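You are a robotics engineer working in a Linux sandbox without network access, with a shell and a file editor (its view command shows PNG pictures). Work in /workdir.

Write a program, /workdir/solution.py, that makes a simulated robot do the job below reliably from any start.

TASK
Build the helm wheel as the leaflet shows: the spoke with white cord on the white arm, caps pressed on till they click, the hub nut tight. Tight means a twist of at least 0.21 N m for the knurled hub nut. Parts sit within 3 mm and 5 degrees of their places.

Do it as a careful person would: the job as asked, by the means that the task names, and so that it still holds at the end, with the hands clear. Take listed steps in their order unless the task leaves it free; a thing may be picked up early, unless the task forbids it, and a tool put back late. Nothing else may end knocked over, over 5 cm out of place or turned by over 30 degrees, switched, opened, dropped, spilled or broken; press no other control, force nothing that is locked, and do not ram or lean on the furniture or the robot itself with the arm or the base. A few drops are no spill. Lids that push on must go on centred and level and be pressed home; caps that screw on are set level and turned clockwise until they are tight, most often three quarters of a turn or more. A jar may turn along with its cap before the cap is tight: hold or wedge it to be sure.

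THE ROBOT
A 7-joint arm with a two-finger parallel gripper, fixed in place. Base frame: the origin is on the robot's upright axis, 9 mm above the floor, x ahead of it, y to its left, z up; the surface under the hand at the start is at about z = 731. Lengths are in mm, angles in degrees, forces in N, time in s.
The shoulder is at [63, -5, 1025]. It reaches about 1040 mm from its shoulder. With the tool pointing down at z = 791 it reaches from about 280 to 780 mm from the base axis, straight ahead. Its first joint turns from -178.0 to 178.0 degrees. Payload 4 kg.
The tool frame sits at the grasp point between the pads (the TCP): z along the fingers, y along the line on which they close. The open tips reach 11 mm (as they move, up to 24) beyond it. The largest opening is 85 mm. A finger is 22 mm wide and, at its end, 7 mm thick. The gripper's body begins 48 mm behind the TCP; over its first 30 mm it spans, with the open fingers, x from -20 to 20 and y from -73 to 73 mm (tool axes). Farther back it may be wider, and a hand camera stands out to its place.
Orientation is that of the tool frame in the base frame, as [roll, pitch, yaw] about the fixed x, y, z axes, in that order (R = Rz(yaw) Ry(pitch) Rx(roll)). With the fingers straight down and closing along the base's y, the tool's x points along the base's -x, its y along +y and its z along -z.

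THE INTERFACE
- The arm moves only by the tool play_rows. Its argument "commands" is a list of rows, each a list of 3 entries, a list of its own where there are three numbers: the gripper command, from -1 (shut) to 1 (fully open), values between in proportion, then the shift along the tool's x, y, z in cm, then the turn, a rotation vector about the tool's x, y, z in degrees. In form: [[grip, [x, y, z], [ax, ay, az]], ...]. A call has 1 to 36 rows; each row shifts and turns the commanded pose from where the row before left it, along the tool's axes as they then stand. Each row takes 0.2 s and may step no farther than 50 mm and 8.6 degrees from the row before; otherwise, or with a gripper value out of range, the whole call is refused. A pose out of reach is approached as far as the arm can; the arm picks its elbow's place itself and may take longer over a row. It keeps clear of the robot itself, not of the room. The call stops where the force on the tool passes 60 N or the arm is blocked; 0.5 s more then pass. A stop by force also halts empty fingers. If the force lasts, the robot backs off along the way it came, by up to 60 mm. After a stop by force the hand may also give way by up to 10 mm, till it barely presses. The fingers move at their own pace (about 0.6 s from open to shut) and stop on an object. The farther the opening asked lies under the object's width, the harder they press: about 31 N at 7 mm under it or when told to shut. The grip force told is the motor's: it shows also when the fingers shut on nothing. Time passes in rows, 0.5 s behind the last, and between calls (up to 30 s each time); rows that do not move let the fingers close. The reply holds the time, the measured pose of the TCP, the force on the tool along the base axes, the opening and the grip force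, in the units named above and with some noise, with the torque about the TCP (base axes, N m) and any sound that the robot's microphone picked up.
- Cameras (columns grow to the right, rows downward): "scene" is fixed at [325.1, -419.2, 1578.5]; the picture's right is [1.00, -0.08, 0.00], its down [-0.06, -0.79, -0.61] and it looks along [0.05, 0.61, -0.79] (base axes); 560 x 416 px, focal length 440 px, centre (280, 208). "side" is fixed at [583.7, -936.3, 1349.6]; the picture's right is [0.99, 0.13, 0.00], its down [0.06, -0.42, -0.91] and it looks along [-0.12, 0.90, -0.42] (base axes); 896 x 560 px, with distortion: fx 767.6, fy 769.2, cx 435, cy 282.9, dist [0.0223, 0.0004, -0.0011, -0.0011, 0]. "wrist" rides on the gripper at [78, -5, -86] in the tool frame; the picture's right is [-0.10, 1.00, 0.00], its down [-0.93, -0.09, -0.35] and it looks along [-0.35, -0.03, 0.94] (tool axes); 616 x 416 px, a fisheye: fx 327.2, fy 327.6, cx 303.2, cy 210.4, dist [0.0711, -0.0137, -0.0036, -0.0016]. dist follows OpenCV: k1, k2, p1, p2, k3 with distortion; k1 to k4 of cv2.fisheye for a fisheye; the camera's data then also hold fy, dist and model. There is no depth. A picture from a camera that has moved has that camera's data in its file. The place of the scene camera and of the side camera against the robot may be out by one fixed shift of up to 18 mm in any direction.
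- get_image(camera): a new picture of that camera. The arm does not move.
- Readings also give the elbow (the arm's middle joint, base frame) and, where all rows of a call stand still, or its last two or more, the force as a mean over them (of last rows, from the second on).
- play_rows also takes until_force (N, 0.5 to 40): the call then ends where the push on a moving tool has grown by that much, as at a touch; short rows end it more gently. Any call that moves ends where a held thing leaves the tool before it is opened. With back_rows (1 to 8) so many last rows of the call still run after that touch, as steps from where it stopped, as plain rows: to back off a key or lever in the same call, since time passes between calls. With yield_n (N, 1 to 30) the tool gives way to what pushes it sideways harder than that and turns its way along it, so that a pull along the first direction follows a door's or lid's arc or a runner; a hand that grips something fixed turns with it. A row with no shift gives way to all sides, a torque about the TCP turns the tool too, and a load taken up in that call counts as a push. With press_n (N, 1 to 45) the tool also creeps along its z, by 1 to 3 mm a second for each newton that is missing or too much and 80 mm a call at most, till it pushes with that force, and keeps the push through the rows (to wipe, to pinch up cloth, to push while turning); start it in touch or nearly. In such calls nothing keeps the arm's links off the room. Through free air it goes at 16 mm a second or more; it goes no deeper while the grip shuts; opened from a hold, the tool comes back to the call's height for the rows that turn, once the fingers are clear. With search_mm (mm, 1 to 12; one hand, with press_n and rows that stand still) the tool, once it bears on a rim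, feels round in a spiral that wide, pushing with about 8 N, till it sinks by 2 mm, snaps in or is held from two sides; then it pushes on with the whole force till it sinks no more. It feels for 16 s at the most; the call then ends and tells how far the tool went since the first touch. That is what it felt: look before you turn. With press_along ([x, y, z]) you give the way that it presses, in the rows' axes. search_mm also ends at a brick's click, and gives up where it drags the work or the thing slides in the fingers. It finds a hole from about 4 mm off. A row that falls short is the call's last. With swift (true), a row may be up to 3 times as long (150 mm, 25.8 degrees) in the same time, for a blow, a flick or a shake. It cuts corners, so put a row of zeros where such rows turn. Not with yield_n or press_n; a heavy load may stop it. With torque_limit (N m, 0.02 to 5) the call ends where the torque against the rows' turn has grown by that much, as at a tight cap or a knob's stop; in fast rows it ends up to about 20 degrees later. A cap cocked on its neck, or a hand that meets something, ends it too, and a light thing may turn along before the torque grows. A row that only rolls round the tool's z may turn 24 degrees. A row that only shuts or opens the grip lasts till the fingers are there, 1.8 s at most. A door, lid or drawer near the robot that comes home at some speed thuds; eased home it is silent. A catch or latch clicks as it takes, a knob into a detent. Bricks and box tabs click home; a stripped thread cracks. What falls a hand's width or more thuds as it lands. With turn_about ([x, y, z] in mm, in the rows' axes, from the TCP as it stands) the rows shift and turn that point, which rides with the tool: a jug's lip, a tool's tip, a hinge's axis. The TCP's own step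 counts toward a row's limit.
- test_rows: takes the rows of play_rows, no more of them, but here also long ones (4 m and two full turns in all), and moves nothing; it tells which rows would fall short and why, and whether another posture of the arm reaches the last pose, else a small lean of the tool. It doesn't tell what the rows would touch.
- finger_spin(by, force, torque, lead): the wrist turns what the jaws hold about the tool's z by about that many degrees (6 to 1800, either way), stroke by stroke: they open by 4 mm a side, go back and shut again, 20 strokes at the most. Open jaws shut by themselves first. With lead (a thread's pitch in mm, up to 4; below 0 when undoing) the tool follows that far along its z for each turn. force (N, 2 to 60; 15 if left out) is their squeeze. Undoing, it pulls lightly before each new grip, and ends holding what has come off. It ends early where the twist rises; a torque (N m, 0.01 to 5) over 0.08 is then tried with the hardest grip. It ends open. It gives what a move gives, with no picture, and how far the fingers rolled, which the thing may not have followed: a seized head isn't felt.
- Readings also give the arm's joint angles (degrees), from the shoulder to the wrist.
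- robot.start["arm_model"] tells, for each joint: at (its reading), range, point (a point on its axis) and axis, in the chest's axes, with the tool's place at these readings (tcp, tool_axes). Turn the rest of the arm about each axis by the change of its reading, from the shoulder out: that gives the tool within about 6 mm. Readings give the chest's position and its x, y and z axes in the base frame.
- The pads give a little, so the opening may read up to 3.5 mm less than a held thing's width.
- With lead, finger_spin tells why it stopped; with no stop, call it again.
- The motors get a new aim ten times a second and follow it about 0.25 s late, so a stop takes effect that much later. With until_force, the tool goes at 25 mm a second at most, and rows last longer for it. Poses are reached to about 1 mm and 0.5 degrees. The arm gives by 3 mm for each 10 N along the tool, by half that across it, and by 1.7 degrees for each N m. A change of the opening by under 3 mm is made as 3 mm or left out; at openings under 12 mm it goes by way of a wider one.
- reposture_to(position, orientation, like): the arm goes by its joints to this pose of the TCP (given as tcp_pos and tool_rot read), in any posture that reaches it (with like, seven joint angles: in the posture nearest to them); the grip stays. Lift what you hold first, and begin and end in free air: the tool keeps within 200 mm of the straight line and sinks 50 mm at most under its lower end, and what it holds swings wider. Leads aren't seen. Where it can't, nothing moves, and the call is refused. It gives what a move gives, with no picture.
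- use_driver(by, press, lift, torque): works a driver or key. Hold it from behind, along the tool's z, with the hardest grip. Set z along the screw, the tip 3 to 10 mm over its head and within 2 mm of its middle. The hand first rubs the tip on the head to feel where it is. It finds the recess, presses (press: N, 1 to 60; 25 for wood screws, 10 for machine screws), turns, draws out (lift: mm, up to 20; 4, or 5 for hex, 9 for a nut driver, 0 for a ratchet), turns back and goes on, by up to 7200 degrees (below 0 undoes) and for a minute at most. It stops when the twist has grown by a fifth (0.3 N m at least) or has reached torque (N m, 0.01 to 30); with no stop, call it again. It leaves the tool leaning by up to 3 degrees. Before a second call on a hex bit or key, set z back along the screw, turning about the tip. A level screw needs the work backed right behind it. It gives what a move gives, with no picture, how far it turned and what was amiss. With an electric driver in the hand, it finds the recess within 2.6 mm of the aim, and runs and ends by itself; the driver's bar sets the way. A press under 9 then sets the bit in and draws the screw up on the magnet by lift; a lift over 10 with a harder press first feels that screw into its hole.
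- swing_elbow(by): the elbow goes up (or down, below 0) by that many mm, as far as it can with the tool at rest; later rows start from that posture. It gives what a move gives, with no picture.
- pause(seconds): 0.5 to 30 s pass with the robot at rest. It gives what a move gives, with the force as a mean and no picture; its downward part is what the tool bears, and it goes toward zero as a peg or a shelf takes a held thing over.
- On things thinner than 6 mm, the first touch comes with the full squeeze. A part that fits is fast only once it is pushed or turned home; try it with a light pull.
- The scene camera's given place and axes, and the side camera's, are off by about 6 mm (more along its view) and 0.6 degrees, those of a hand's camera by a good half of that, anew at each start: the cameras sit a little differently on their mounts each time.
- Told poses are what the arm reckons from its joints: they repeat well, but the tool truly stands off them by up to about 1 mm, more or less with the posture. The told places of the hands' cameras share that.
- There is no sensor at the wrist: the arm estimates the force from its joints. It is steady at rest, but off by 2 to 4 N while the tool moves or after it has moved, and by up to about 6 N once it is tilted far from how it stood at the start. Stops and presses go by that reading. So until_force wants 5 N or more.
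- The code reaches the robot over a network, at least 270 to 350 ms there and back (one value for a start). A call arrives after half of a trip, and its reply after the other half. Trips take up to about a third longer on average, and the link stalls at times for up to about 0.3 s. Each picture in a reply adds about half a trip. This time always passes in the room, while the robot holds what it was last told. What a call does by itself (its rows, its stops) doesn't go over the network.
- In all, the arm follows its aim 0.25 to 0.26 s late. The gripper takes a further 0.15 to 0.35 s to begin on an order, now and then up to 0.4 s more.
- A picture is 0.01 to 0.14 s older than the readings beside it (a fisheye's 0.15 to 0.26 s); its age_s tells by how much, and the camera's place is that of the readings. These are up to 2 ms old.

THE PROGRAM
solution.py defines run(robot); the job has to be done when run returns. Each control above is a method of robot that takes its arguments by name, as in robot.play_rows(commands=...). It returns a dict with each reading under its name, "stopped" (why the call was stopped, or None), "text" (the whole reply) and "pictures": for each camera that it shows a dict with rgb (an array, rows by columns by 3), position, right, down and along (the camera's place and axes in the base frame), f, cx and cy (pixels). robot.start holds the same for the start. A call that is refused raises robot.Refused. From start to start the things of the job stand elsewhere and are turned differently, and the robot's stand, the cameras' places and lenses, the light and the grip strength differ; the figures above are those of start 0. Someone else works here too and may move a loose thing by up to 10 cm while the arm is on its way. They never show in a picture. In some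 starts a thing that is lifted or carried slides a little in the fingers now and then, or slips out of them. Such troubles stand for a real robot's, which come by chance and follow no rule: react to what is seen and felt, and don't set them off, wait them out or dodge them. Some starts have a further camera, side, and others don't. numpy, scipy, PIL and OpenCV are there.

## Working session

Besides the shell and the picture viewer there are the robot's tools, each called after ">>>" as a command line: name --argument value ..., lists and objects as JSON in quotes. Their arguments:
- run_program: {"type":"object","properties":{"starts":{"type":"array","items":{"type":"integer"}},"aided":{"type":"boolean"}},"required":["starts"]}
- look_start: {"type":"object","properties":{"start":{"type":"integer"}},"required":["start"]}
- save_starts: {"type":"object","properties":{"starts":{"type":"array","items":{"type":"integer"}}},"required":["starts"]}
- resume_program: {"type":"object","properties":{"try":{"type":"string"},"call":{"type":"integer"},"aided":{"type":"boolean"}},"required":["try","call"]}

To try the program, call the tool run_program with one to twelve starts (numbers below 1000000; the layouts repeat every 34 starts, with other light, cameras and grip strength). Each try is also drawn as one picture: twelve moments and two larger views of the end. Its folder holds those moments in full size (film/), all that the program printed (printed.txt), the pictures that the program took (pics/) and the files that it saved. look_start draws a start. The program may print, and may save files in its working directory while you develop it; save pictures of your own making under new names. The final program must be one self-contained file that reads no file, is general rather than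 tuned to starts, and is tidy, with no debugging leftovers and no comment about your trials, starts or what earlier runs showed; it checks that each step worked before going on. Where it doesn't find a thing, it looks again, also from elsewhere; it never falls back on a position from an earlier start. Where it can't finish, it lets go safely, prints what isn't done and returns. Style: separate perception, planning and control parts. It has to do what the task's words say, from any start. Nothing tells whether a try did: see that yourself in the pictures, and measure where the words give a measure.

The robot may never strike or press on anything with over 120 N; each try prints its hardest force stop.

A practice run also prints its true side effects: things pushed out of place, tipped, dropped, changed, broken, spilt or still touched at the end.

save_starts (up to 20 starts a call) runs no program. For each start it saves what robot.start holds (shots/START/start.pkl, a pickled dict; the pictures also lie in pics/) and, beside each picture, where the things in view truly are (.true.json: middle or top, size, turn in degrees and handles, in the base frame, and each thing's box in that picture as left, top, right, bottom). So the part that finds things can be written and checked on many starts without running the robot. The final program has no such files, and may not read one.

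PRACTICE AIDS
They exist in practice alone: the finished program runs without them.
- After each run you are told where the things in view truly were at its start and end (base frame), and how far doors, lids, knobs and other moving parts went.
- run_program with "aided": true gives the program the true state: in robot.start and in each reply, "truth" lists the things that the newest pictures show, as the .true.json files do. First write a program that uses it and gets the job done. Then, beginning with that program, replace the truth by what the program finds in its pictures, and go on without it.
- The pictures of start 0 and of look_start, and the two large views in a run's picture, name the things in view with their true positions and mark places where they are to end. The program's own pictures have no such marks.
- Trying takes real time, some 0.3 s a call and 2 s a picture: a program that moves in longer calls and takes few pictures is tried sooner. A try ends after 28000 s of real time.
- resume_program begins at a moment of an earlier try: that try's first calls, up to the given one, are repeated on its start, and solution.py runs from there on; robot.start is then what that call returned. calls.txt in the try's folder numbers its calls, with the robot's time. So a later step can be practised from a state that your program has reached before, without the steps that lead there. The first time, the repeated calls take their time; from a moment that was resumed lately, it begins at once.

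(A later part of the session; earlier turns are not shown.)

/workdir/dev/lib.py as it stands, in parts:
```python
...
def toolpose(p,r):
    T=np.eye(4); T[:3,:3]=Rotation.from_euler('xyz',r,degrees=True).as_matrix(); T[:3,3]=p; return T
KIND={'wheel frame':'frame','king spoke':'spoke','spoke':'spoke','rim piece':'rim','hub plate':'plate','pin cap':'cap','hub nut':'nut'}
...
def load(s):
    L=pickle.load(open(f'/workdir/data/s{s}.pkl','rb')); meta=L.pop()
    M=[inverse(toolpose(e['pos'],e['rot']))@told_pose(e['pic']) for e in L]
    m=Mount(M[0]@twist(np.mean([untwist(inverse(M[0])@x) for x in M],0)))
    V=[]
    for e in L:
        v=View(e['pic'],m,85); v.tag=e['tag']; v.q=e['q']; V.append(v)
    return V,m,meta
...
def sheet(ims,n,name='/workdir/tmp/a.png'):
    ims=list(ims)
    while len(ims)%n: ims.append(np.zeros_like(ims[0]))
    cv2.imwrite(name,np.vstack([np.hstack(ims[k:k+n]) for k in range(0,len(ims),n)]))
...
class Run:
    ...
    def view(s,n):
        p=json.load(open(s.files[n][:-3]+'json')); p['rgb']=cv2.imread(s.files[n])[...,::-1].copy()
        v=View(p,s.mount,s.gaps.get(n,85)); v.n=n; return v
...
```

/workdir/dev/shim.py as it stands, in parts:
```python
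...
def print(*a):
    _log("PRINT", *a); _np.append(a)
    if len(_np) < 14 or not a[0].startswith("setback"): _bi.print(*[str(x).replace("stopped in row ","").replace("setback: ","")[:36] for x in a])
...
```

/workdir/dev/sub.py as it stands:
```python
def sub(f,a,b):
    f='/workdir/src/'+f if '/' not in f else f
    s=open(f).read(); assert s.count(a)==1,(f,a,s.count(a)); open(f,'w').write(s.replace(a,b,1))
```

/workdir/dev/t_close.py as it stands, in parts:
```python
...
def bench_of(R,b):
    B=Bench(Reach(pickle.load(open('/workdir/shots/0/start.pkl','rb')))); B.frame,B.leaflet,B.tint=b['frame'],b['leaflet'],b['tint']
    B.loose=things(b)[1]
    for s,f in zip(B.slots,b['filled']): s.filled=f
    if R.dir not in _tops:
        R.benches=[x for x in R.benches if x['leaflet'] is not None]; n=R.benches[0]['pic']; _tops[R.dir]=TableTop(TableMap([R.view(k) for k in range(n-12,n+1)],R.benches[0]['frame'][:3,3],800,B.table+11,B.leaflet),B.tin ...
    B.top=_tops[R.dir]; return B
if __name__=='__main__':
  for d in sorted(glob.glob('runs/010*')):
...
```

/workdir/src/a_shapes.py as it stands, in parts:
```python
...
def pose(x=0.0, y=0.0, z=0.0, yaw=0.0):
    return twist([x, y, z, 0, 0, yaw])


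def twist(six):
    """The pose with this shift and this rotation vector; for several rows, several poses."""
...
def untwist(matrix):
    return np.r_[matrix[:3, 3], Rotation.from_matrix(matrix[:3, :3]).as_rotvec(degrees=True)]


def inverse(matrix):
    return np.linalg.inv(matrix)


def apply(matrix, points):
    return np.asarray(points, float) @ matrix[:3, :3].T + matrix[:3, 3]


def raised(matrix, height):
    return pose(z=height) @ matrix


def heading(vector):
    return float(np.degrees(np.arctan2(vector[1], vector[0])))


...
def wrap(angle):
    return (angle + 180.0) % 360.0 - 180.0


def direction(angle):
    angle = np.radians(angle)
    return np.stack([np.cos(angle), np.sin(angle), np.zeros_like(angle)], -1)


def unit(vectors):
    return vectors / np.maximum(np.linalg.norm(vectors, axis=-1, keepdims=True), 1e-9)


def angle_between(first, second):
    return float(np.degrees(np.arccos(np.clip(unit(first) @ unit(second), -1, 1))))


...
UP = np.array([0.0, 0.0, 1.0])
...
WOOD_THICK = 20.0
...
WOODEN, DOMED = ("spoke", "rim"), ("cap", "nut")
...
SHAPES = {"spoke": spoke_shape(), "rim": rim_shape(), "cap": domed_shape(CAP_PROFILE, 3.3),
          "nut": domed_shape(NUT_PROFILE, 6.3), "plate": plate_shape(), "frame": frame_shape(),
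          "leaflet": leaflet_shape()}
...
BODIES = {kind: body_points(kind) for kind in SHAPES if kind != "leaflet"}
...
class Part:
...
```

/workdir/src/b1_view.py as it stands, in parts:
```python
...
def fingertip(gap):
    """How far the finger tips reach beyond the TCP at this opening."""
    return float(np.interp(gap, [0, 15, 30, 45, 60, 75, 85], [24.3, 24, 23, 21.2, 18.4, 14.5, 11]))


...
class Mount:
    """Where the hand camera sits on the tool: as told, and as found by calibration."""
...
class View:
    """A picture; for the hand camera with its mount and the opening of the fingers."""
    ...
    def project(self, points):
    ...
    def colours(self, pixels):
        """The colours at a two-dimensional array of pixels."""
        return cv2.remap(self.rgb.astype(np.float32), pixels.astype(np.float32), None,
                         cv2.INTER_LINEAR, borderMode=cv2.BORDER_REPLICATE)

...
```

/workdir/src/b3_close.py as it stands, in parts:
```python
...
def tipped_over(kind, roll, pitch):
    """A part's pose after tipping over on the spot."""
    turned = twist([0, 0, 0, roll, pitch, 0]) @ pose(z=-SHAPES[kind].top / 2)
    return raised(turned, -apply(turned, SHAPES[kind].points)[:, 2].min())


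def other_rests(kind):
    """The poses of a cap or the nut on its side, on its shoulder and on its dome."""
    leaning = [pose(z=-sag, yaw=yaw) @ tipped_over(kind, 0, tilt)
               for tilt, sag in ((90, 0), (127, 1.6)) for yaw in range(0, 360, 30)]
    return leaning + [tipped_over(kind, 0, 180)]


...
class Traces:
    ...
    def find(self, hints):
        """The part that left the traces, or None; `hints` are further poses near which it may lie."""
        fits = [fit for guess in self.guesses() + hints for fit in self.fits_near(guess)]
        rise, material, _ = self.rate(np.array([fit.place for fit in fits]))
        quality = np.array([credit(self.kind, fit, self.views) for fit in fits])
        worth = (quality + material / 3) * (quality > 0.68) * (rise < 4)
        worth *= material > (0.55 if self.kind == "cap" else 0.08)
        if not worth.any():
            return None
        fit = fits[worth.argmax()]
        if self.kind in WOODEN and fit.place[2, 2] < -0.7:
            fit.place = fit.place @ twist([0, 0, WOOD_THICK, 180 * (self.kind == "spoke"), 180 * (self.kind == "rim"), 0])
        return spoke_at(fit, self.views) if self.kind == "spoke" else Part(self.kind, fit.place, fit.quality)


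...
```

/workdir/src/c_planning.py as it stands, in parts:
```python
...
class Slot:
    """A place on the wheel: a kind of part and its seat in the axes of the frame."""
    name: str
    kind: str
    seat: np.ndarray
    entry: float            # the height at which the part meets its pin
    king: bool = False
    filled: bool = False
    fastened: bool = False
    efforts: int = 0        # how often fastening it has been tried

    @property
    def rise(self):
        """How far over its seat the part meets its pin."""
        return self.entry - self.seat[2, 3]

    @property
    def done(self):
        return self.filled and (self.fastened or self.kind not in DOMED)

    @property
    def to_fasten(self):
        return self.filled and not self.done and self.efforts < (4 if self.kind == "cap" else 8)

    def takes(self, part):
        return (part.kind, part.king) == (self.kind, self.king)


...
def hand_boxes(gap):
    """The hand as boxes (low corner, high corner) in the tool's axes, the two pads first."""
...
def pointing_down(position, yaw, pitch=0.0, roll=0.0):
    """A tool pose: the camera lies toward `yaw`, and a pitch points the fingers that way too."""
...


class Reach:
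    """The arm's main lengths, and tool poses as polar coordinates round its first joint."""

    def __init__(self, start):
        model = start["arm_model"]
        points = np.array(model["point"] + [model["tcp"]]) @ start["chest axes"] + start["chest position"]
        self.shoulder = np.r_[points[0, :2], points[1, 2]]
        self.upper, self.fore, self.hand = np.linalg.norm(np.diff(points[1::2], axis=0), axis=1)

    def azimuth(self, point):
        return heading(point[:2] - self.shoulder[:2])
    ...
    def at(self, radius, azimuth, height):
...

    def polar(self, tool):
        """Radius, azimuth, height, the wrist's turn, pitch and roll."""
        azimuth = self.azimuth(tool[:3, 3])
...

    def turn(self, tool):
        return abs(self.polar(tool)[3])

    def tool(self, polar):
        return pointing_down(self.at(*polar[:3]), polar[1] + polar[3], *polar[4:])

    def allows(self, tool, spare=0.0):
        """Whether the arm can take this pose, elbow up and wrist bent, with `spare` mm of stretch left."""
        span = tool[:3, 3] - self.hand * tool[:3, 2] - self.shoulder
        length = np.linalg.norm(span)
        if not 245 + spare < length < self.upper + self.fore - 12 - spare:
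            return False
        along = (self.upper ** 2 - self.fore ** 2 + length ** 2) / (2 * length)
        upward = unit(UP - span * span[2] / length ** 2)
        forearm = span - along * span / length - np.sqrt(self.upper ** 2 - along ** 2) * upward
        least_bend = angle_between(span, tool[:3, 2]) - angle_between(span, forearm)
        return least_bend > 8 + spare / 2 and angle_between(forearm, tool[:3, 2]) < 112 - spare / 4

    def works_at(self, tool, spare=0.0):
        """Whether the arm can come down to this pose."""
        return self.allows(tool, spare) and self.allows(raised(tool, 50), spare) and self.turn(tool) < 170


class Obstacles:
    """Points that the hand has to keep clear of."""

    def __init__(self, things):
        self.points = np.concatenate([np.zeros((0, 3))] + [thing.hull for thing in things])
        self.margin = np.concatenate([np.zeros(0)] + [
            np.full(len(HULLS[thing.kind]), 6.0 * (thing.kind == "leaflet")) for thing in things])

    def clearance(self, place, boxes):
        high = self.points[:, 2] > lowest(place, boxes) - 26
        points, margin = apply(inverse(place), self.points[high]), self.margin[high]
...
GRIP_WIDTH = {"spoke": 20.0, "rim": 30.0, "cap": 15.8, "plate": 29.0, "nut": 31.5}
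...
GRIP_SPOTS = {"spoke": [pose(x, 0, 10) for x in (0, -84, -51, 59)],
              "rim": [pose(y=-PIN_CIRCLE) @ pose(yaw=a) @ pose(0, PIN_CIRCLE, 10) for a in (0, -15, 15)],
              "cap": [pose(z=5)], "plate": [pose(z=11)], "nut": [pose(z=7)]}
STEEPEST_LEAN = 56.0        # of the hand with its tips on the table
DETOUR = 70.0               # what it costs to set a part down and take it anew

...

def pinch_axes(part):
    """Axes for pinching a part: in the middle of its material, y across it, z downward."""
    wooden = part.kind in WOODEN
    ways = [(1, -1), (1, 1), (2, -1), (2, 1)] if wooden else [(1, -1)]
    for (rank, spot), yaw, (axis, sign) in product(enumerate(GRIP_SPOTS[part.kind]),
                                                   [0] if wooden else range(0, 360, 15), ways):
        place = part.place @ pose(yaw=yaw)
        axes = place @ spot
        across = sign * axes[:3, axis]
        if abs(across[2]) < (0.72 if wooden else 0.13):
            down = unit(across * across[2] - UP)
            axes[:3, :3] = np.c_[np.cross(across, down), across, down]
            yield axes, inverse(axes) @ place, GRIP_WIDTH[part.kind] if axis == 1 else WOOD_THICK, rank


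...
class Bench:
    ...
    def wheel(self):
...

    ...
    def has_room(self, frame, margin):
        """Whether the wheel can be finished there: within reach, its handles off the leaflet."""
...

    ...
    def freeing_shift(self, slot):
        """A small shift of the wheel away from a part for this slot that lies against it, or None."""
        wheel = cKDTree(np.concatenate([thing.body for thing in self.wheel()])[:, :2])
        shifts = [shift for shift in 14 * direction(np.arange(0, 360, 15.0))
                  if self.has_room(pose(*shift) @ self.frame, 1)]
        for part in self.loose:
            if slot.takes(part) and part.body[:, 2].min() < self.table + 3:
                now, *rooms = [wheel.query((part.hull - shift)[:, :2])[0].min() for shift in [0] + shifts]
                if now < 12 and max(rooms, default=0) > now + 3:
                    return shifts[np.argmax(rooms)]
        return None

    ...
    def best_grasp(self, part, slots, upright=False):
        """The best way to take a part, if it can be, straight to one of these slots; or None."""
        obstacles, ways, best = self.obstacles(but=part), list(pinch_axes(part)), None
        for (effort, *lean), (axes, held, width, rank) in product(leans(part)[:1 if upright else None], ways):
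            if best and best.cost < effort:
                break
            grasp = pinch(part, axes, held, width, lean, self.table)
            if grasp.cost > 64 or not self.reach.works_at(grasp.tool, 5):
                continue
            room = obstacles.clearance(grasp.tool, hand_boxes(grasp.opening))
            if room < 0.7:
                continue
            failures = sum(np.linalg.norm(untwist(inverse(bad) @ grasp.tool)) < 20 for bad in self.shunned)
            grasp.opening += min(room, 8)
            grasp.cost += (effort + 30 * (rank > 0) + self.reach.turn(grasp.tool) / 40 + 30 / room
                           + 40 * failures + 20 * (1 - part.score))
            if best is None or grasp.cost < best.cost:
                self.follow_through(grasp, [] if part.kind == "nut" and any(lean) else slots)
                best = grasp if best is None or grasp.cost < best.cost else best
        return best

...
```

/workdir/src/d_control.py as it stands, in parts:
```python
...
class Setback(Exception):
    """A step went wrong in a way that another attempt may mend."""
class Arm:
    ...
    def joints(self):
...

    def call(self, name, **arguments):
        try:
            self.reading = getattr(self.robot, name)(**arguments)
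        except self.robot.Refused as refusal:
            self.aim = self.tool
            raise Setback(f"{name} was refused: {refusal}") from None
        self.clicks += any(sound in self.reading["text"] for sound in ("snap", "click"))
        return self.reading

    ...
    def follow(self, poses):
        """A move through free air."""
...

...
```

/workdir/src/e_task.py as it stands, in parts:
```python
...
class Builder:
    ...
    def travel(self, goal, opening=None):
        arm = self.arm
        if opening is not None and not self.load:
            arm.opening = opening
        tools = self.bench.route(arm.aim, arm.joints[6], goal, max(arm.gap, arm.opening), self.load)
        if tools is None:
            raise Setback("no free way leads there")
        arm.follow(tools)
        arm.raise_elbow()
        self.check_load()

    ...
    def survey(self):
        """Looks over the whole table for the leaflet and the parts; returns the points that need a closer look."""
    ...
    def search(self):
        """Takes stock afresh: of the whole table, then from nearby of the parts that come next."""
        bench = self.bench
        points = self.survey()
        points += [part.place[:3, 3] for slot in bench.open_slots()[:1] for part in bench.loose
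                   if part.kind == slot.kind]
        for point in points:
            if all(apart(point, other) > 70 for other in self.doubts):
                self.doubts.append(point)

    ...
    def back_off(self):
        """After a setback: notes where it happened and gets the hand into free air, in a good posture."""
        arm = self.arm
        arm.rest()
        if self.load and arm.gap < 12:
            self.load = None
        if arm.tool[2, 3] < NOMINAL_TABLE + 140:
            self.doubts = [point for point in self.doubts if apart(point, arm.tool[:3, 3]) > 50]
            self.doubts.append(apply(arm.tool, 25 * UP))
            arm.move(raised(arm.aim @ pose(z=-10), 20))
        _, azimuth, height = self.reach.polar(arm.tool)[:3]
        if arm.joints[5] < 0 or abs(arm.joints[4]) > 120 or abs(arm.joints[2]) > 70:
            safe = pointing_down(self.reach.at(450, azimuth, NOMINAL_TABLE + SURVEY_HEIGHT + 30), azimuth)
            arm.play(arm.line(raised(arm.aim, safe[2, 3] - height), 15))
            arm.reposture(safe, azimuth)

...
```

View /workdir/tmp/a.png

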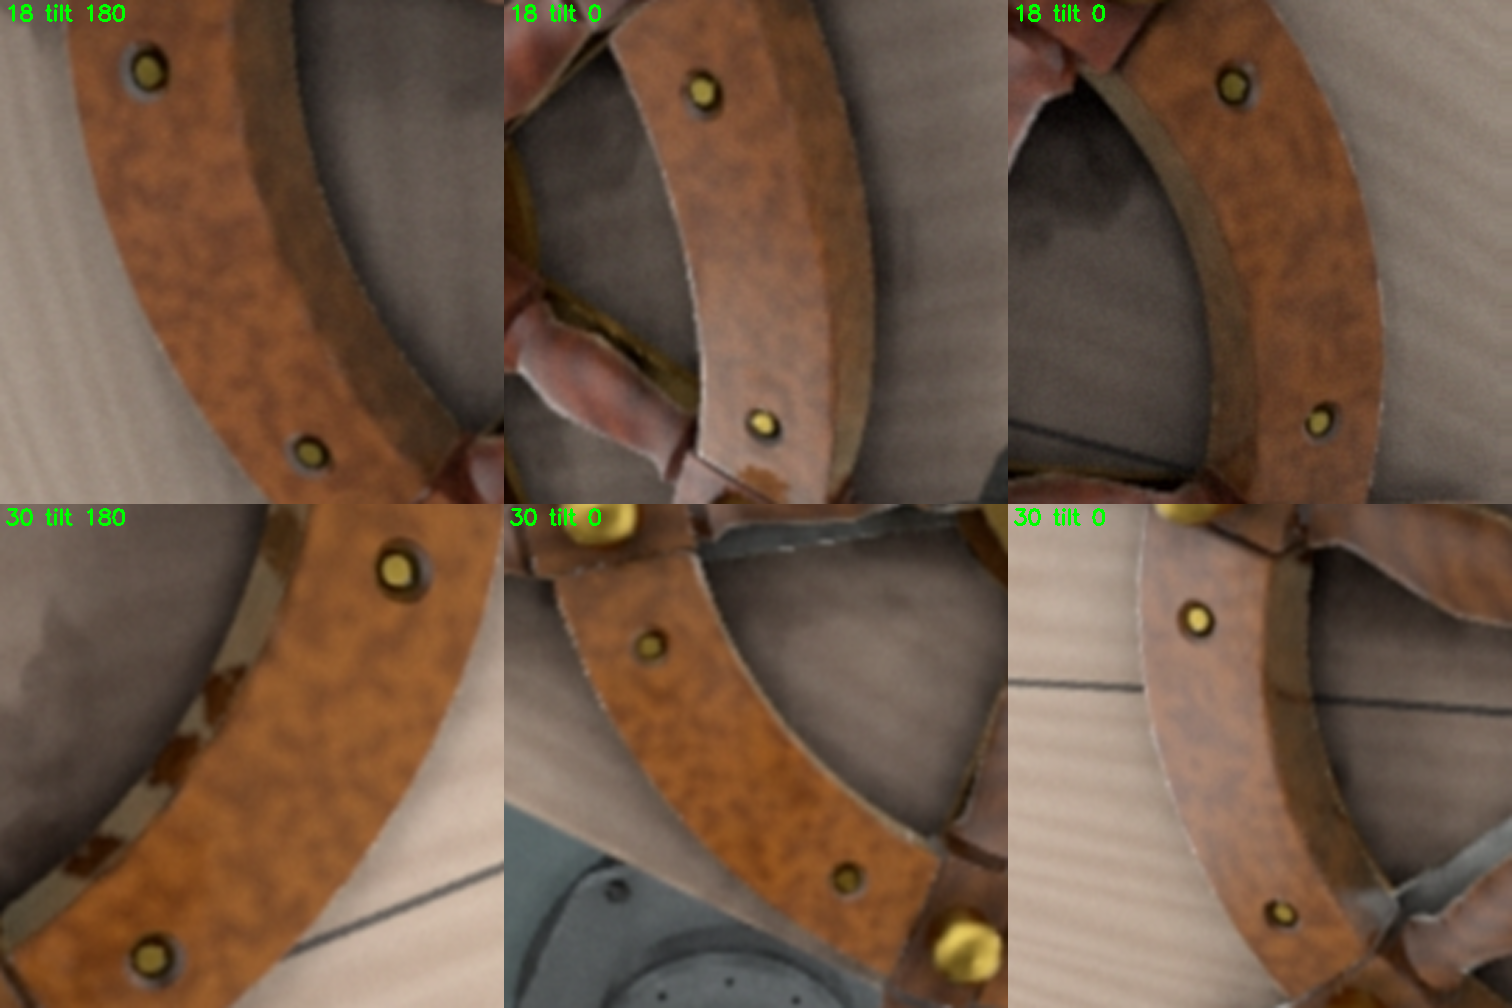

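```bash
cd /workdir && cat > dev/t_flip0.py <<'E'
exec(open('/workdir/dev/lib.py').read())
# collect single-view settle fits of wooden parts with truth tilt
out=[]
for d in sorted(glob.glob('runs/01[034]*')):
    try: R=Run(d[5:])
    except Exception as e: print(d,e); continue
    for f in R.fits:
        if f['shape'] in WOODEN and len(f['pics'])==1 and f['q']>.6:
            n=f['pics'][0]; g=f['gaps'][0]
            T=[t for t in R.truth.get(n,[]) if KIND.get(t['name'])==f['shape']]
            if not T: continue
            t=min(T,key=lambda t:np.linalg.norm(np.array(t['centre'])-apply(f['place'],(0,0,10))))
            if np.linalg.norm(np.array(t['centre'])-apply(f['place'],(0,0,10)))>16: continue
            held=abs(g-GRIP_WIDTH[f['shape']])<2.5
            out.append(dict(run=d[5:],n=n,kind=f['shape'],place=f['place'],tilt=t['tilt'],held=held,view=None,q=f['q']))
            v=R.view(n); out[-1]['view']=dict(vars(v),mount=(v.mount.told,v.mount.true))
            if t['tilt']>20: print(d,n,f['shape'],t['tilt'],held,round(Part('rim',f['place']).tilt))
print(len(out)); pickle.dump(out,open('tmp/flip.pkl','wb'))
E
python3 dev/t_flip0.py
```

```text
runs/010_start0 56 spoke 179 True 0
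runs/010_start0 56 spoke 179 True 1
runs/013_start15 42 spoke 90 False 90
runs/014_start18 45 spoke 168 False 13
runs/014_start18 50 spoke 168 False 13
runs/014_start18 55 spoke 168 False 167
runs/014_start18 68 spoke 90 False 90
runs/014_start18 73 spoke 90 False 90
runs/014_start18 78 spoke 180 False 0
runs/014_start18 79 spoke 180 True 0
runs/014_start18 101 rim 180 False 0
runs/014_start18 102 rim 180 True 0
runs/014_start20 40 spoke 57 False 57
runs/014_start23 37 spoke 90 False 180
runs/014_start23 42 spoke 90 False 179
runs/014_start23 47 spoke 90 False 178
runs/014_start23 52 spoke 90 False 179
runs/014_start23 83 spoke 90 False 1
runs/014_start23 88 spoke 90 False 90
runs/014_start23 122 rim 180 False 0
runs/014_start23 123 rim 180 True 0
runs/014_start24 40 spoke 95 False 172
runs/014_start24 45 spoke 90 False 90
runs/014_start24 55 spoke 180 False 0
runs/014_start24 56 spoke 180 True 0
runs/014_start24 80 rim 90 False 89
runs/014_start25 40 spoke 96 False 174
runs/014_start25 45 spoke 90 False 90
runs/014_start25 67 rim 90 False 89
runs/014_start26 37 spoke 90 False 9
runs/014_start26 42 spoke 90 False 90
runs/014_start26 47 spoke 180 False 0
runs/014_start26 48 spoke 179 True 0
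runs/014_start26 71 rim 90 False 90
runs/014_start28 43 spoke 90 False 91
runs/014_start29 52 spoke 90 False 0
runs/014_start29 57 spoke 90 False 90
runs/014_start29 63 spoke 180 True 0
runs/014_start30 72 rim 90 False 91
runs/014_start30 77 rim 180 False 0
runs/014_start30 78 rim 180 True 0
957
```

```bash
cd /workdir && cat > dev/t_flip.py <<'E'
exec(open('/workdir/dev/lib.py').read())
D=pickle.load(open('tmp/flip.pkl','rb'))
for d in D:
    v=View.__new__(View); vars(v).update(d['view']); m=Mount(v.mount[0]); m.true=v.mount[1]; v.mount=m; d['view']=v
HO={'spoke':[(0,0),(-86,0)],'rim':[tuple(np.array([0,-121])+121*direction(np.array(a))[:2]) for a in (74.,106.)]}
def patch(d,h,r=9,n=72):
    x,y=np.meshgrid(*[np.linspace(-r,r,n)]*2)
    P=apply(d['place'],np.stack([x+h[0],y+h[1],x*0+20],-1))
    return d['view'].colours(d['view'].project(P))[...,::-1].clip(0,255).astype(np.uint8)
if __name__=='__main__':
    F=[d for d in D if d['tilt']>175]; U=[d for d in D if d['tilt']<3]
    rng=np.random.default_rng(1)
    U=[U[k] for k in rng.permutation(len(U))[:33]]
    print(len(F))
    sheet([patch(d,h,n=110) for d in F+U for h in HO[d['kind']]],12)
E
python3 dev/t_flip.py
```

```text
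15
```

View /workdir/tmp/a.png

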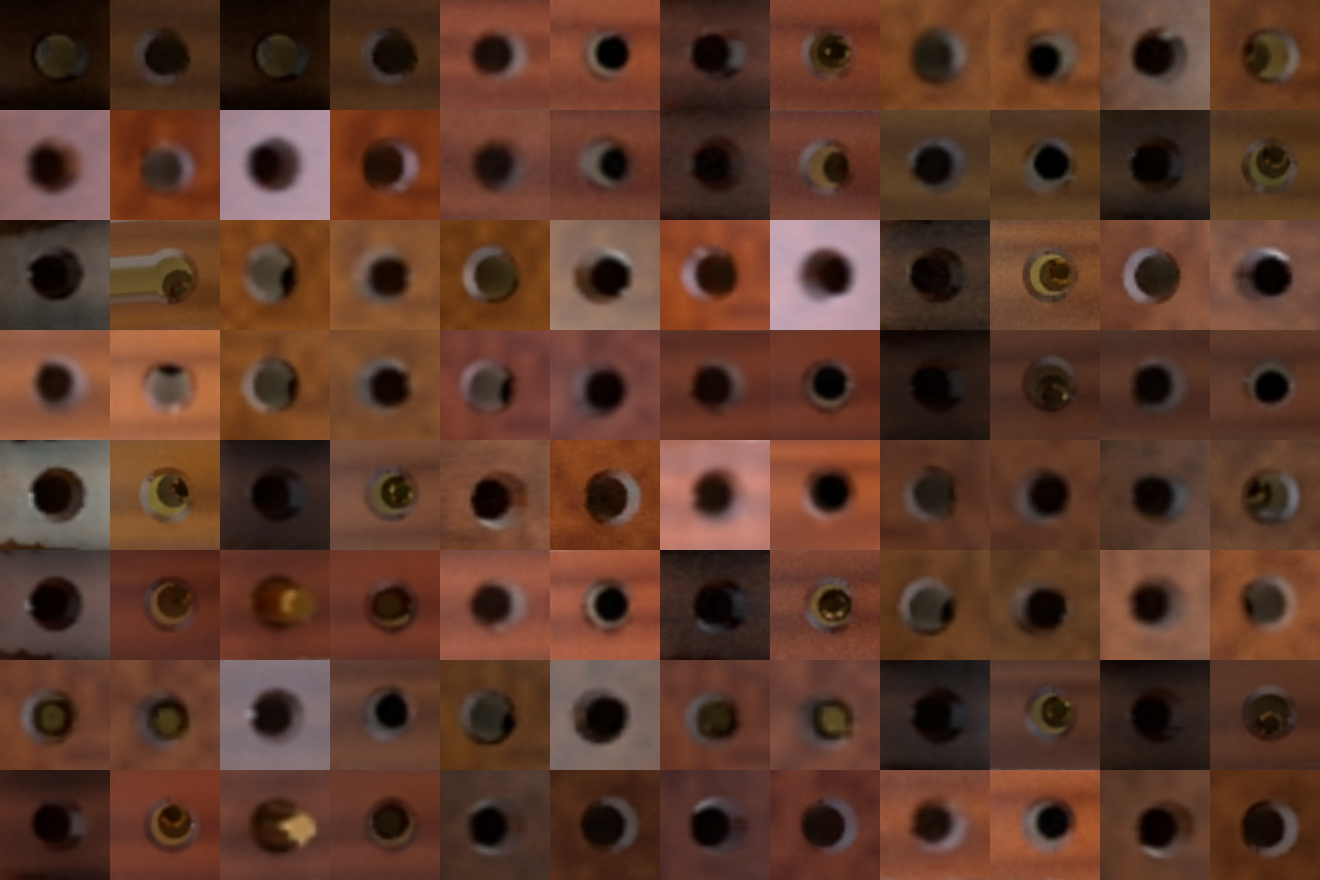

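```bash
cd /workdir
cat > dev/t_j7.py <<'E'
exec(open('/workdir/dev/lib.py').read())
import re
reach=Reach(pickle.load(open('/workdir/shots/0/start.pkl','rb')))
def fore(tool):
    s=reach; span = tool[:3, 3] - s.hand * tool[:3, 2] - s.shoulder
    length = np.linalg.norm(span)
    along = (s.upper ** 2 - s.fore ** 2 + length ** 2) / (2 * length)
    upward = unit(UP - span * span[2] / length ** 2)
    return span - along * span / length - np.sqrt(max(s.upper ** 2 - along ** 2,0)) * upward
rows=[]
for d in sorted(glob.glob('runs/01[34]*')):
    for l in open(d+'/out.txt'):
        m=re.search(r'^#(\d+) (\w+).*\| t\S+ \[(.*?)\] \[(.*?)\].* q\[(.*?)\]',l)
        if m and m[2]!='pause':
            p,r,q=(np.array([float(x) for x in m[k].split()]) for k in (3,4,5)); T=toolpose(p,r)
            rows.append((d[5:],int(m[1]),reach.polar(T),heading(fore(T)@T[:3,:3]),q,'STOP' in l and 'reach' in l))
E=np.array([[r[2][3],r[3],r[4][6],r[4][2]] for r in rows])
print(len(E))
for lim in (10,35,180):
    k=abs(E[:,3])<lim
    print(lim,k.sum(),'polar',np.percentile(abs(wrap(E[k,0]-E[k,2])),[50,90,99,100]),'geo',np.percentile(abs(wrap(E[k,1]-E[k,2])),[50,90,99,100]))
last=None
for r in rows:
    if (abs(r[4][6])>165 and abs(r[2][4])+abs(r[2][5])>2 or abs(r[2][5])>45) and (last is None or last[0]!=r[0] or r[1]>last[1]+30): print(r[0],r[1],r[2].round(),round(r[3]),r[4].round(),r[5]); last=r
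E
python3 dev/t_j7.py | head -40; grep -m1 -B12 -A3 'fell short' runs/014_start28/out.txt | cut -c1-420
```

```text
9600
10 3517 polar [  4.31  10.43  66.54 104.  ] geo [ 3.73  8.89 13.36 22.5 ]
35 8875 polar [  9.83  24.3   66.77 104.  ] geo [ 9.25 21.66 34.83 63.25]
180 9600 polar [ 10.4   27.47  65.87 104.  ] geo [ 9.93 25.39 43.52 93.77]
013_start15 184 [623.  71. 808. -31.  -0.  56.] 49 [ 25.  68. -40.  86. -35.  36.  27.] False
014_start18 352 [705.  51. 794. -11.  -0.  56.] 25 [ 26.  82. -18.  32. -38.  81.  21.] False
014_start20 186 [581.  82. 837.  38.  -0. -56.] -57 [108.  51.   0. 102.  83.  55. -57.] False
014_start23 372 [556.  80. 793. -20.  -0. -56.] -47 [108.  78.  24.  41.  20.  97. -38.] False
014_start24 213 [683.  65. 806.  35.  -0. -56.] -41 [ 97.  64.  20.  78.  58.  45. -34.] False
014_start24 406 [614.  79. 810. -39.   0.  56.] 56 [ 26.  72. -54.  96. -20.  17.  13.] False
014_start25 211 [635.  57. 788. -37.  -0.  56.] 53 [  2.  81. -63.  88.  15.  22. -13.] False
014_start25 340 [720.  20. 791.  40.   0. -56.] -39 [ 61.  72.  45.  75.  26.  28. -12.] False
014_start26 188 [583.  35. 804. -15.   1. -56.] -42 [ 64.  79.  31.  39.  16.  96. -32.] False
014_start26 256 [704.  21. 803. -20.   0.  56.] 31 [ -1.  72.  -1.  53. -60.  72.  31.] False
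014_start26 347 [697.  25. 806.  35.   0. -56.] -39 [72. 75. 56. 76.  5. 32.  2.] False
014_start28 208 [ 693.   67.  827. -155.    0.   50.] 153 [ 108.   72.   54.   64.   -1.   49. -175.] False
014_start28 240 [ 688.   68.  873. -155.   -0.   50.] 156 [ 110.   67.   53.   65.    4.   52. -175.] False
014_start28 272 [ 688.   68.  873. -155.   -0.   50.] 156 [ 110.   67.   53.   65.    4.   52. -175.] False
014_start28 305 [ 688.   68.  873. -155.   -0.   50.] 156 [ 110.   67.   53.   65.    4.   52. -175.] False
014_start28 337 [ 688.   68.  873. -155.   -0.   50.] 156 [ 110.   67.   53.   65.    4.   52. -175.] False
014_start28 370 [ 688.   68.  873. -155.   -0.   50.] 156 [ 110.   67.   53.   65.    4.   52. -175.] False
014_start28 402 [ 688.   68.  873. -155.   -0.   50.] 156 [ 110.   67.   53.   65.    4.   52. -175.] False
014_start28 435 [ 688.   68.  873. -155.   -0.   50.] 156 [ 110.   67.   53.   65.    4.   52. -175.] False
014_start28 467 [ 688.   68.  873. -155.   -0.   50.] 156 [ 110.   67.   53.   65.    4.   52. -175.] False
014_start28 500 [ 688.   68.  873. -155.   -0.   50.] 156 [ 110.   67.   53.   65.    4.   52. -175.] False
014_start28 532 [ 688.   68.  873. -155.   -0.   50.] 156 [ 110.   67.   53.   65.    4.   52. -175.] False
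014_start29 272 [605.  28. 802.  32.   0. -56.] -54 [ 69.  61.  27.  92.  57.  40. -44.] False
014_start30 359 [664.   6. 792.  -6.  -0.  56.] 32 [-22.  80. -21.  40. -33.  81.  26.] False
#202 PIC 43
   fit spoke pic 43 q 0.88 n 186 [-0.15  0.   -0.24 -0.   -0.06 -0.  ] 0.0s
#203 play_rows n=2 g=28 d=[-0.2 0.3 17.0] | t505.0 [323.8 475.4 810.9] [179.3 -0.1 140.3] F[-1.7 0.6 -0.4] M[-0.09 -0.32 -0.1] gap28.8 gf0.1 q[60.7 45.2 -0.3 84.6 0.4 49.6 79.2] 
#204 play_rows until_force=8.0 n=6 g=28 d=[0.0 0.0 28.0] | t507.1 [324.2 476.1 784.0] [179.3 -0.1 140.3] F[-1.6 1.5 1.4] M[-0.06 0.0 -0.05] gap28.8 gf0.1 q[60.5 47.7 -0.6 85.4 0.6 46.2 79.0] 
#205 play_rows n=1 g=0 d=[0.0 0.0 0.0] | t508.7 [324.8 476.2 782.8] [178.9 0.1 140.2] F[-1.6 -0.4 0.1] mean force: [-1.93 0.44 0.79] M[0.1 0.04 -0.05] gap20.0 gf41.7 q[60.8 47.7 -0.4 85.7 0.8 45.6 78.6] 
#206 play_rows n=3 g=0 d=[0.0 0.5 -30.0] | t510.2 [324.9 475.3 813.0] [178.9 0.2 140.3] F[-0.1 -0.8 -1.3] M[0.15 -0.07 -0.01] gap20.0 gf42.1 q[60.5 44.8 -0.7 84.9 1.1 49.3 78.5] 
   -> fetch True
== set_down (633s)
#207 play_rows n=36 g=0 d=[99.1 -55.4 2.4] | t521.3 [279.8 555.7 827.5] [-152.1 -0.2 26.4] F[-0.2 1.3 -0.2] M[-0.34 -0.22 -0.15] gap20.0 gf41.7 q[61.7 44.1 8.9 92.2 -50.2 40.5 8.6] 
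#208 play_rows n=36 g=0 d=[19.3 -56.8 63.5] | t531.3 [333.4 636.8 827.4] [-130.1 0.0 -87.8] F[-0.7 -1.2 -0.4] M[0.12 -0.07 0.12] gap20.0 gf41.9 q[108.4 72.1 54.1 64.5 -1.0 49.2 -175.1] out of reach approached as far as the arm can: row 30 (row 30: the arm would meet the robot's body; short by 1.0 mm and 3.0 degrees) 
#209 play_rows n=1 g=0 d=[0.0 0.0 0.0] | t532.4 [333.6 636.9 827.5] [-130.2 0.0 -87.8] F[-0.6 -1.3 -0.3] mean force: [-0.58 -1.26 -0.29] M[0.14 -0.04 0.1] gap20.0 gf41.2 q[108.4 72.1 54.1 64.5 -1.0 49.2 -175.0] 
#210 pause  | t533.7 [333.6 636.8 827.5] [-130.2 0.0 -87.8] F[-0.6 -1.3 -0.3] mean force: [-0.58 -1.24 -0.3] M[0.14 -0.05 0.1] gap20.0 gf42.3 q[108.4 72.1 54.1 64.5 -1.0 49.2 -175.0] 
== SETBACK in set_down the arm fell short
== SETBACK in advance the arm fell short
PRINT setback: the arm fell short
== back_off (674s)
```

```bash
cd /workdir && cat > tmp/t.py <<'E'
__name__='x'; exec(open('/workdir/dev/t_close.py').read())
R=Run('014_start23')
b=[b for b in R.benches if b['pic']<=180][-1]
B=bench_of(R,b)
T=toolpose([364.1,261.9,776.7],[-179.8,-15.8,-177.8])
boxes=hand_boxes(38.4); print('tip',fingertip(38.4), 'table',B.table)
for th in B.wheel()+B.loose:
    P=apply(inverse(T)@th.place,np.r_[SHAPES[th.kind].points,BODIES[th.kind]])
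    d=np.linalg.norm(np.maximum(boxes[:,:1]-P,P-boxes[:,1:]).clip(0),axis=-1)
    k=np.unravel_index(d.argmin(),d.shape)
    if d.min()<12: print(th.kind,d.min().round(1),'box',k[0],P[k[1]])
E
python3 tmp/t.py; grep -n -A2 -E '^#(928|1133) ' runs/014_start23/out.txt | cut -c1-330; ls runs/014_start23/film | head -20; grep -c . runs/014_start23/calls.txt; for s in 18 23; do grep -B1 'SETBACK in pick the fingers met' runs/014_start$s/out.txt | grep '^#' | cut -c1-200; done
```

```text
tip 21.992 table 735.3243452559366
spoke 1.4 box 0 [12.37 26.07 22.09]
spoke 11.2 box 0 [-17.78  35.63  13.53]
rim 0.7 box 1 [-10.69 -27.36  15.75]
plate 5.0 box 0 [10.71 31.74 18.9 ]
nut 3.1 box 1 [-11.12 -16.13  21.89]
1378:#928 play_rows until_force=8.0 n=6 g=39 d=[0.0 0.0 28.0] | t2111.4 [364.1 261.9 776.7] [-179.8 -15.8 -177.8] F[-0.5 -1.0 -0.9] M[0.15 0.05 0.15] gap38.4 gf0.2 q[21.8 45.4 -19.3 100.8 6.4 49.0 140.3] stopped in row 6: the force on the tool changed by as much as was asked; the commanded pose now lies on the row's line as far 
1379-== SETBACK in pick the fingers met something
1380-== SETBACK in fetch the fingers met something
--
1617:#1133 play_rows until_force=8.0 n=6 g=39 d=[0.0 0.0 28.0] | t2569.3 [363.4 261.9 776.7] [-180.0 -15.8 -177.1] F[-1.1 -0.5 -1.1] M[0.07 0.04 0.09] gap38.4 gf0.0 q[30.4 43.6 -6.0 101.3 -5.7 48.8 151.9] stopped in row 6: the force on the tool changed by as much as was asked; the commanded pose now lies on the row's line as far
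1618-== SETBACK in pick the fingers met something
1619-== SETBACK in fetch the fingers met something
00_0s.png
01_64s.png
02_122s.png
03_234s.png
04_368s.png
05_617s.png
06_1006s.png
07_1260s.png
08_1552s.png
09_1923s.png
10_2381s.png
11_2783s.png
1228
#209 play_rows until_force=8.0 n=6 g=30 d=[0.0 0.0 28.0] | t501.0 [602.9 97.6 780.4] [-171.1 0.1 -17.8] F[0.1 0.1 2.8] M[-0.03 0.13 0.02] gap30.0 gf0.3 q[-2.4 48.5 -13.4 87.5 2.9 41.2 -26.1] stopped i
#230 play_rows until_force=8.0 n=6 g=30 d=[0.0 0.0 28.0] | t556.8 [602.3 97.8 780.1] [171.5 -0.1 162.8] F[1.0 0.1 -0.4] M[0.14 0.23 0.12] gap30.0 gf0.1 q[-4.7 49.3 -17.9 87.1 8.6 41.9 149.7] stopped i
#928 play_rows until_force=8.0 n=6 g=39 d=[0.0 0.0 28.0] | t2111.4 [364.1 261.9 776.7] [-179.8 -15.8 -177.8] F[-0.5 -1.0 -0.9] M[0.15 0.05 0.15] gap38.4 gf0.2 q[21.8 45.4 -19.3 100.8 6.4 49.0 140.3] s
#1133 play_rows until_force=8.0 n=6 g=39 d=[0.0 0.0 28.0] | t2569.3 [363.4 261.9 776.7] [-180.0 -15.8 -177.1] F[-1.1 -0.5 -1.1] M[0.07 0.04 0.09] gap38.4 gf0.0 q[30.4 43.6 -6.0 101.3 -5.7 48.8 151.9] 
#1155 play_rows until_force=8.0 n=6 g=38 d=[0.0 0.0 28.0] | t2620.5 [363.6 261.3 776.8] [-179.8 -16.0 -178.3] F[-0.6 -0.6 -1.9] M[0.0 0.16 0.06] gap38.4 gf0.8 q[24.0 44.8 -15.7 100.9 2.8 48.8 143.1] s
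```

```bash
cd /workdir && cp -r src old/src_v4 && cat > tmp/e.py <<'E'
exec(open('/workdir/dev/sub.py').read())
P='src/c_planning.py'
sub(P,'''    def turn(self, tool):
        return abs(self.polar(tool)[3])

    def tool(self, polar):
        return pointing_down(self.at(*polar[:3]), polar[1] + polar[3], *polar[4:])

    def allows(self, tool, spare=0.0):
        """Whether the arm can take this pose, elbow up and wrist bent, with `spare` mm of stretch left."""
        span = tool[:3, 3] - self.hand * tool[:3, 2] - self.shoulder
        length = np.linalg.norm(span)
        if not 245 + spare < length < self.upper + self.fore - 12 - spare:
            return False
        along = (self.upper ** 2 - self.fore ** 2 + length ** 2) / (2 * length)
        upward = unit(UP - span * span[2] / length ** 2)
        forearm = span - along * span / length - np.sqrt(self.upper ** 2 - along ** 2) * upward
        least_bend = angle_between(span, tool[:3, 2]) - angle_between(span, forearm)
        return least_bend > 8 + spare / 2 and angle_between(forearm, tool[:3, 2]) < 112 - spare / 4

    def works_at(self, tool, spare=0.0):
        """Whether the arm can come down to this pose."""
        return self.allows(tool, spare) and self.allows(raised(tool, 50), spare) and self.turn(tool) < 170
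''','''    def tool(self, polar):
        return pointing_down(self.at(*polar[:3]), polar[1] + polar[3], *polar[4:])

    def links(self, tool):
        """The lines to the wrist from the shoulder and from the raised elbow."""
        span = tool[:3, 3] - self.hand * tool[:3, 2] - self.shoulder
        along = (self.upper ** 2 - self.fore ** 2 + span @ span) / (2 * np.linalg.norm(span))
        upward = unit(UP - span * span[2] / (span @ span))
        return span, span - along * unit(span) - np.sqrt(max(self.upper ** 2 - along ** 2, 0)) * upward

    def turn(self, tool):
        return abs(self.polar(tool)[3])

    def winding(self, tool):
        """How far the last joint is wound at this pose; a leaning hand may add to the wrist's turn."""
        turn = self.polar(tool)[3]
        return max(abs(turn), abs(turn + wrap(heading(self.links(tool)[1] @ tool[:3, :3]) - turn)))

    def allows(self, tool, spare=0.0):
        """Whether the arm can take this pose, elbow up and wrist bent, with `spare` mm of stretch left."""
        span, forearm = self.links(tool)
        least_bend = angle_between(span, tool[:3, 2]) - angle_between(span, forearm)
        return (245 + spare < np.linalg.norm(span) < self.upper + self.fore - 12 - spare
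                and least_bend > 8 + spare / 2 and angle_between(forearm, tool[:3, 2]) < 112 - spare / 4)

    def works_at(self, tool, spare=0.0):
        """Whether the arm can come down to this pose."""
        return (self.allows(tool, spare) and self.allows(raised(tool, 50), spare) and self.winding(tool) < 170
                and count_near(self.missed, tool, 60) < 2)
''')
sub(P,'''np.diff(points[1::2], axis=0), axis=1)
''','''np.diff(points[1::2], axis=0), axis=1)
        self.missed = []        # tool poses that the arm did not get to
''')
sub(P,'''class Reach:''','''def count_near(poses, tool, distance):
    """How many of the poses lie within so many mm and degrees of a tool pose."""
    return sum(np.linalg.norm(untwist(inverse(other) @ tool)) < distance for other in poses)


class Reach:''')
sub(P,'''def pinch_axes(part):
    """Axes for pinching a part: in the middle of its material, y across it, z downward."""
    wooden = part.kind in WOODEN
    ways = [(1, -1), (1, 1), (2, -1), (2, 1)] if wooden else [(1, -1)]
    for (rank, spot), yaw, (axis, sign) in product(enumerate(GRIP_SPOTS[part.kind]),
                                                   [0] if wooden else range(0, 360, 15), ways):
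        place = part.place @ pose(yaw=yaw)
        axes = place @ spot
        across = sign * axes[:3, axis]
        if abs(across[2]) < (0.72 if wooden else 0.13):
            down = unit(across * across[2] - UP)
            axes[:3, :3] = np.c_[np.cross(across, down), across, down]
            yield axes, inverse(axes) @ place, GRIP_WIDTH[part.kind] if axis == 1 else WOOD_THICK, rank
''','''def holds(part):
    """Where a part may be held: a spot, which of its axes lies across the part, and the width there."""
    spots, top = GRIP_SPOTS[part.kind], SHAPES[part.kind].top
    ways = [(spot, 1, GRIP_WIDTH[part.kind]) for spot in spots]
    if part.kind in WOODEN:
        ways += [(spot, 2, top) for spot in spots]
    elif part.kind == "nut":
        ways.append((pose(z=top / 2), 2, top) if part.tipped else (pose(z=18.5), 1, NUT_DOME_WIDTH))
    return ways


def pinch_axes(part):
    """Axes for pinching a part, y across it and z downward; its pose in them, its width, and if it is a makeshift."""
    wooden = part.kind in WOODEN
    for (spot, axis, width), sign in product(holds(part), (-1, 1)):
        for yaw in [0] if wooden or axis == 2 else range(0, 180, 15):
            place = part.place @ pose(yaw=yaw)
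            axes = place @ spot
            across = sign * axes[:3, axis]
            if abs(across[2]) < (0.72 if wooden else 0.13):
                down = unit(across * across[2] - UP)
                axes[:3, :3] = np.c_[np.cross(across, down), across, down]
                yield axes, inverse(axes) @ place, width, spot is not GRIP_SPOTS[part.kind][0]
''')
sub(P,'''STEEPEST_LEAN = 56.0 ''','''NUT_DOME_WIDTH = 26.0
STEEPEST_LEAN = 56.0 ''')
sub(P,'''(axes, held, width, rank) in''','''(axes, held, width, makeshift) in''')
sub(P,'''            if room < 0.7:
                continue
            failures = sum(np.linalg.norm(untwist(inverse(bad) @ grasp.tool)) < 20 for bad in self.shunned)
''','''            failures = count_near(self.shunned, grasp.tool, 20)
            if room < 0.7 + failures:
                continue
''')
sub(P,"30 * (rank > 0)","30 * makeshift")
sub(P,'''[] if part.kind == "nut" and any(lean) else slots''','''[] if part.kind == "nut" and (makeshift or any(lean)) else slots''')
sub(P,'''        shifts = [shift for shift in 14 * direction(np.arange(0, 360, 15.0))
                  if self.has_room(pose(*shift) @ self.frame, 1)]''','''        shifts = [length * way for length in (5, 10) for way in direction(np.arange(0, 360, 15.0))
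                  if self.has_room(pose(*length * way) @ self.frame, 3)]''')
sub(P,'''> now + 3:
                    return shifts[np.argmax(rooms)]''','''> now + 2:
                    shift = shifts[np.argmax(rooms)]
                    return shift + DRAG_GIVE * unit(shift)''')
sub(P,'''DETOUR = 70.0 ''','''DRAG_GIVE = 4.5             # how far the wheel lags behind the hand that slides it
DETOUR = 70.0 ''')
T='src/e_task.py'
sub(T,'''        if tools is None:
            raise Setback("no free way leads there")
        arm.follow(tools)
''','''        self.reach.missed.append(goal)
        if tools is None:
            raise Setback("no free way leads there")
        arm.follow(tools)
        self.reach.missed.pop()
''')
sub(T,'''        if arm.joints[5] < 0 or abs(arm.joints[4]) > 120 or abs(arm.joints[2]) > 70:''','''        if arm.contorted:''')
sub(T,'''        points = self.survey()
''','''        self.reach.missed.clear()
        points = self.survey()
''')
sub('src/d_control.py','''    def call(self, name''','''    @property
    def contorted(self):
        """Whether the elbow hangs low, or the wrist is flipped or wound up to its stop."""
        _, _, swing, _, forearm_roll, bend, winding = self.joints
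        return abs(swing) > 70 or abs(forearm_roll) > 120 or bend < 0 or abs(winding) > 174

    def call(self, name''')
C='src/b3_close.py'
sub(C,'''        if self.kind in WOODEN and fit.place[2, 2] < -0.7:
            fit.place = fit.place @ twist([0, 0, WOOD_THICK, 180 * (self.kind == "spoke"), 180 * (self.kind == "rim"), 0])
''','''        fit.place = most_upright(self.kind, fit.place)
''')
sub(C,'''def other_rests(kind):''','''def most_upright(kind, place):
    """Of the poses in which a part has the same outline as in this one, the most upright."""
    turns = {"spoke": [(90, 0), (180, 0), (270, 0)], "rim": [(0, 180)]}.get(kind, [])
    places = [place] + [place @ tipped_over(kind, *turn) for turn in turns]
    return max(places, key=lambda other: other[2, 2])


def other_rests(kind):''')
E
python3 tmp/e.py && ./build.sh && cat dev/t_plan.py
```

```text
2126 solution.py
exec(open('/workdir/dev/lib.py').read())
import os
cal=pickle.load(open('data/cal.pkl','rb')); PP=pickle.load(open('data/parts.pkl','rb')); ims=[]
def bench(s):
    V,m,meta=load(s); m.true,T=cal[s]; V=V[:11]
    F,sc,tt=spot_frame(V,T[:3,3],160,T[2,3]); L,parts=PP[s]
    chart=TableMap(V,T[:3,3],780,T[2,3]+11,L)
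    b=Bench(Reach(pickle.load(open(f'shots/{s}/start.pkl','rb')))); b.frame=T; b.leaflet=L; b.tint=tt; b.top=TableTop(chart,tt)
    b.loose=[Part(k,p,.8) for k,p in parts if b.top.inset(p[:3,3])>0]; [p for p in b.loose if p.kind=='spoke'][s%6].king=True
    return b,chart
if __name__=='__main__':
  for s in [int(a) for a in sys.argv[1:]] or [0,1,3,4,8,9,12,13,14,21,22,31]:
    b,chart=bench(s); T=b.frame
    im=np.dstack([(b.top.depth>0)*200+55]*3).astype(np.uint8)
    for p in b.loose+b.wheel()+[Part('leaflet',b.leaflet)]: im[chart.under([p],4)]=(90,90,90)
    now=pointing_down(T[:3,3]+[0,0,300],b.reach.azimuth(T[:3,3])); out=[]; t0=time.time(); tmax=0
    out.append('vp'+''.join(str(len(list(b.viewpoints(p.place[:3,3])))) for p in b.loose+b.wheel()))
    def go(goal,gap,load):
        global now
        r=b.route(now,b.reach.polar(now)[3],goal,gap,load)
        if r is None: out.append('NOROUTE')
        elif load:
            c=np.array([chart.cell(t[:3,3])[::-1] for t in [now]+r]).astype(np.int32); cv2.polylines(im,[c],False,{'spoke':(0,0,255),'rim':(255,0,0)}.get(load.kind,(0,160,0)),2)
            h=max(t[2,3] for t in r)-max(now[2,3],goal[2,3])
            if h>1: out.append('+%d'%h)
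        now=goal
    for it in range(50):
            empty=b.open_slots()
            if not empty: break
            t1=time.time(); sh=b.frame_shift()
            if sh is not None and not b.swept_by(sh):
                go(raised(b.poke_pose(apply(b.frame,30*UP),12),45),30,None); b.frame=pose(*sh)@b.frame; out.append('SHIFT%d'%np.linalg.norm(sh)); continue
            g=b.next_grasp(empty) if sh is None else b.easiest_of(b.swept_by(sh))
            if g is None: out.append('NOGRASP '+empty[0].name); break
            go(g.tool@pose(z=-45),g.opening,None); now=raised(g.tool,30); b.loose.remove(g.part); ld=replace(g.part,place=g.held)
            pl=b.reach.polar(g.tool); out.append('%s%d'%(g.part.kind[0],g.cost)+('(p%d r%d)'%(pl[4],pl[5]) if abs(pl[4:]).max()>1 else ''))
            if g.slot:
                go(raised(b.frame@g.seat@inverse(g.held),g.slot.rise+10),g.width,ld); g.slot.filled=True
                if g.slot.kind=='cap': now=raised(now,20); go(raised(b.poke_pose(apply(b.seated(g.slot).place,14*UP),0),25),22,None)
            else:
                t=b.resting_pose(ld,now,g.width,empty)
                if t is None: out.append('NOROOM'); break
                out.append('DOWN'); go(raised(t,30),g.width,ld); b.loose.append(replace(ld,place=t@ld.place))
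                for v in b.viewpoints(t[:3,3]): go(v,85,None)
            now=raised(now,10); tmax=max(tmax,time.time()-t1)
    print(s,'%.0fs max %.0f'%(time.time()-t0,tmax),' '.join(out),flush=True)
    im=cv2.resize(im[60:-60,60:-60],None,fx=.6,fy=.6,interpolation=cv2.INTER_AREA); cv2.putText(im,str(s),(5,18),0,.6,(0,0,255),2); ims.append(im)
  sheet(ims,3)
```

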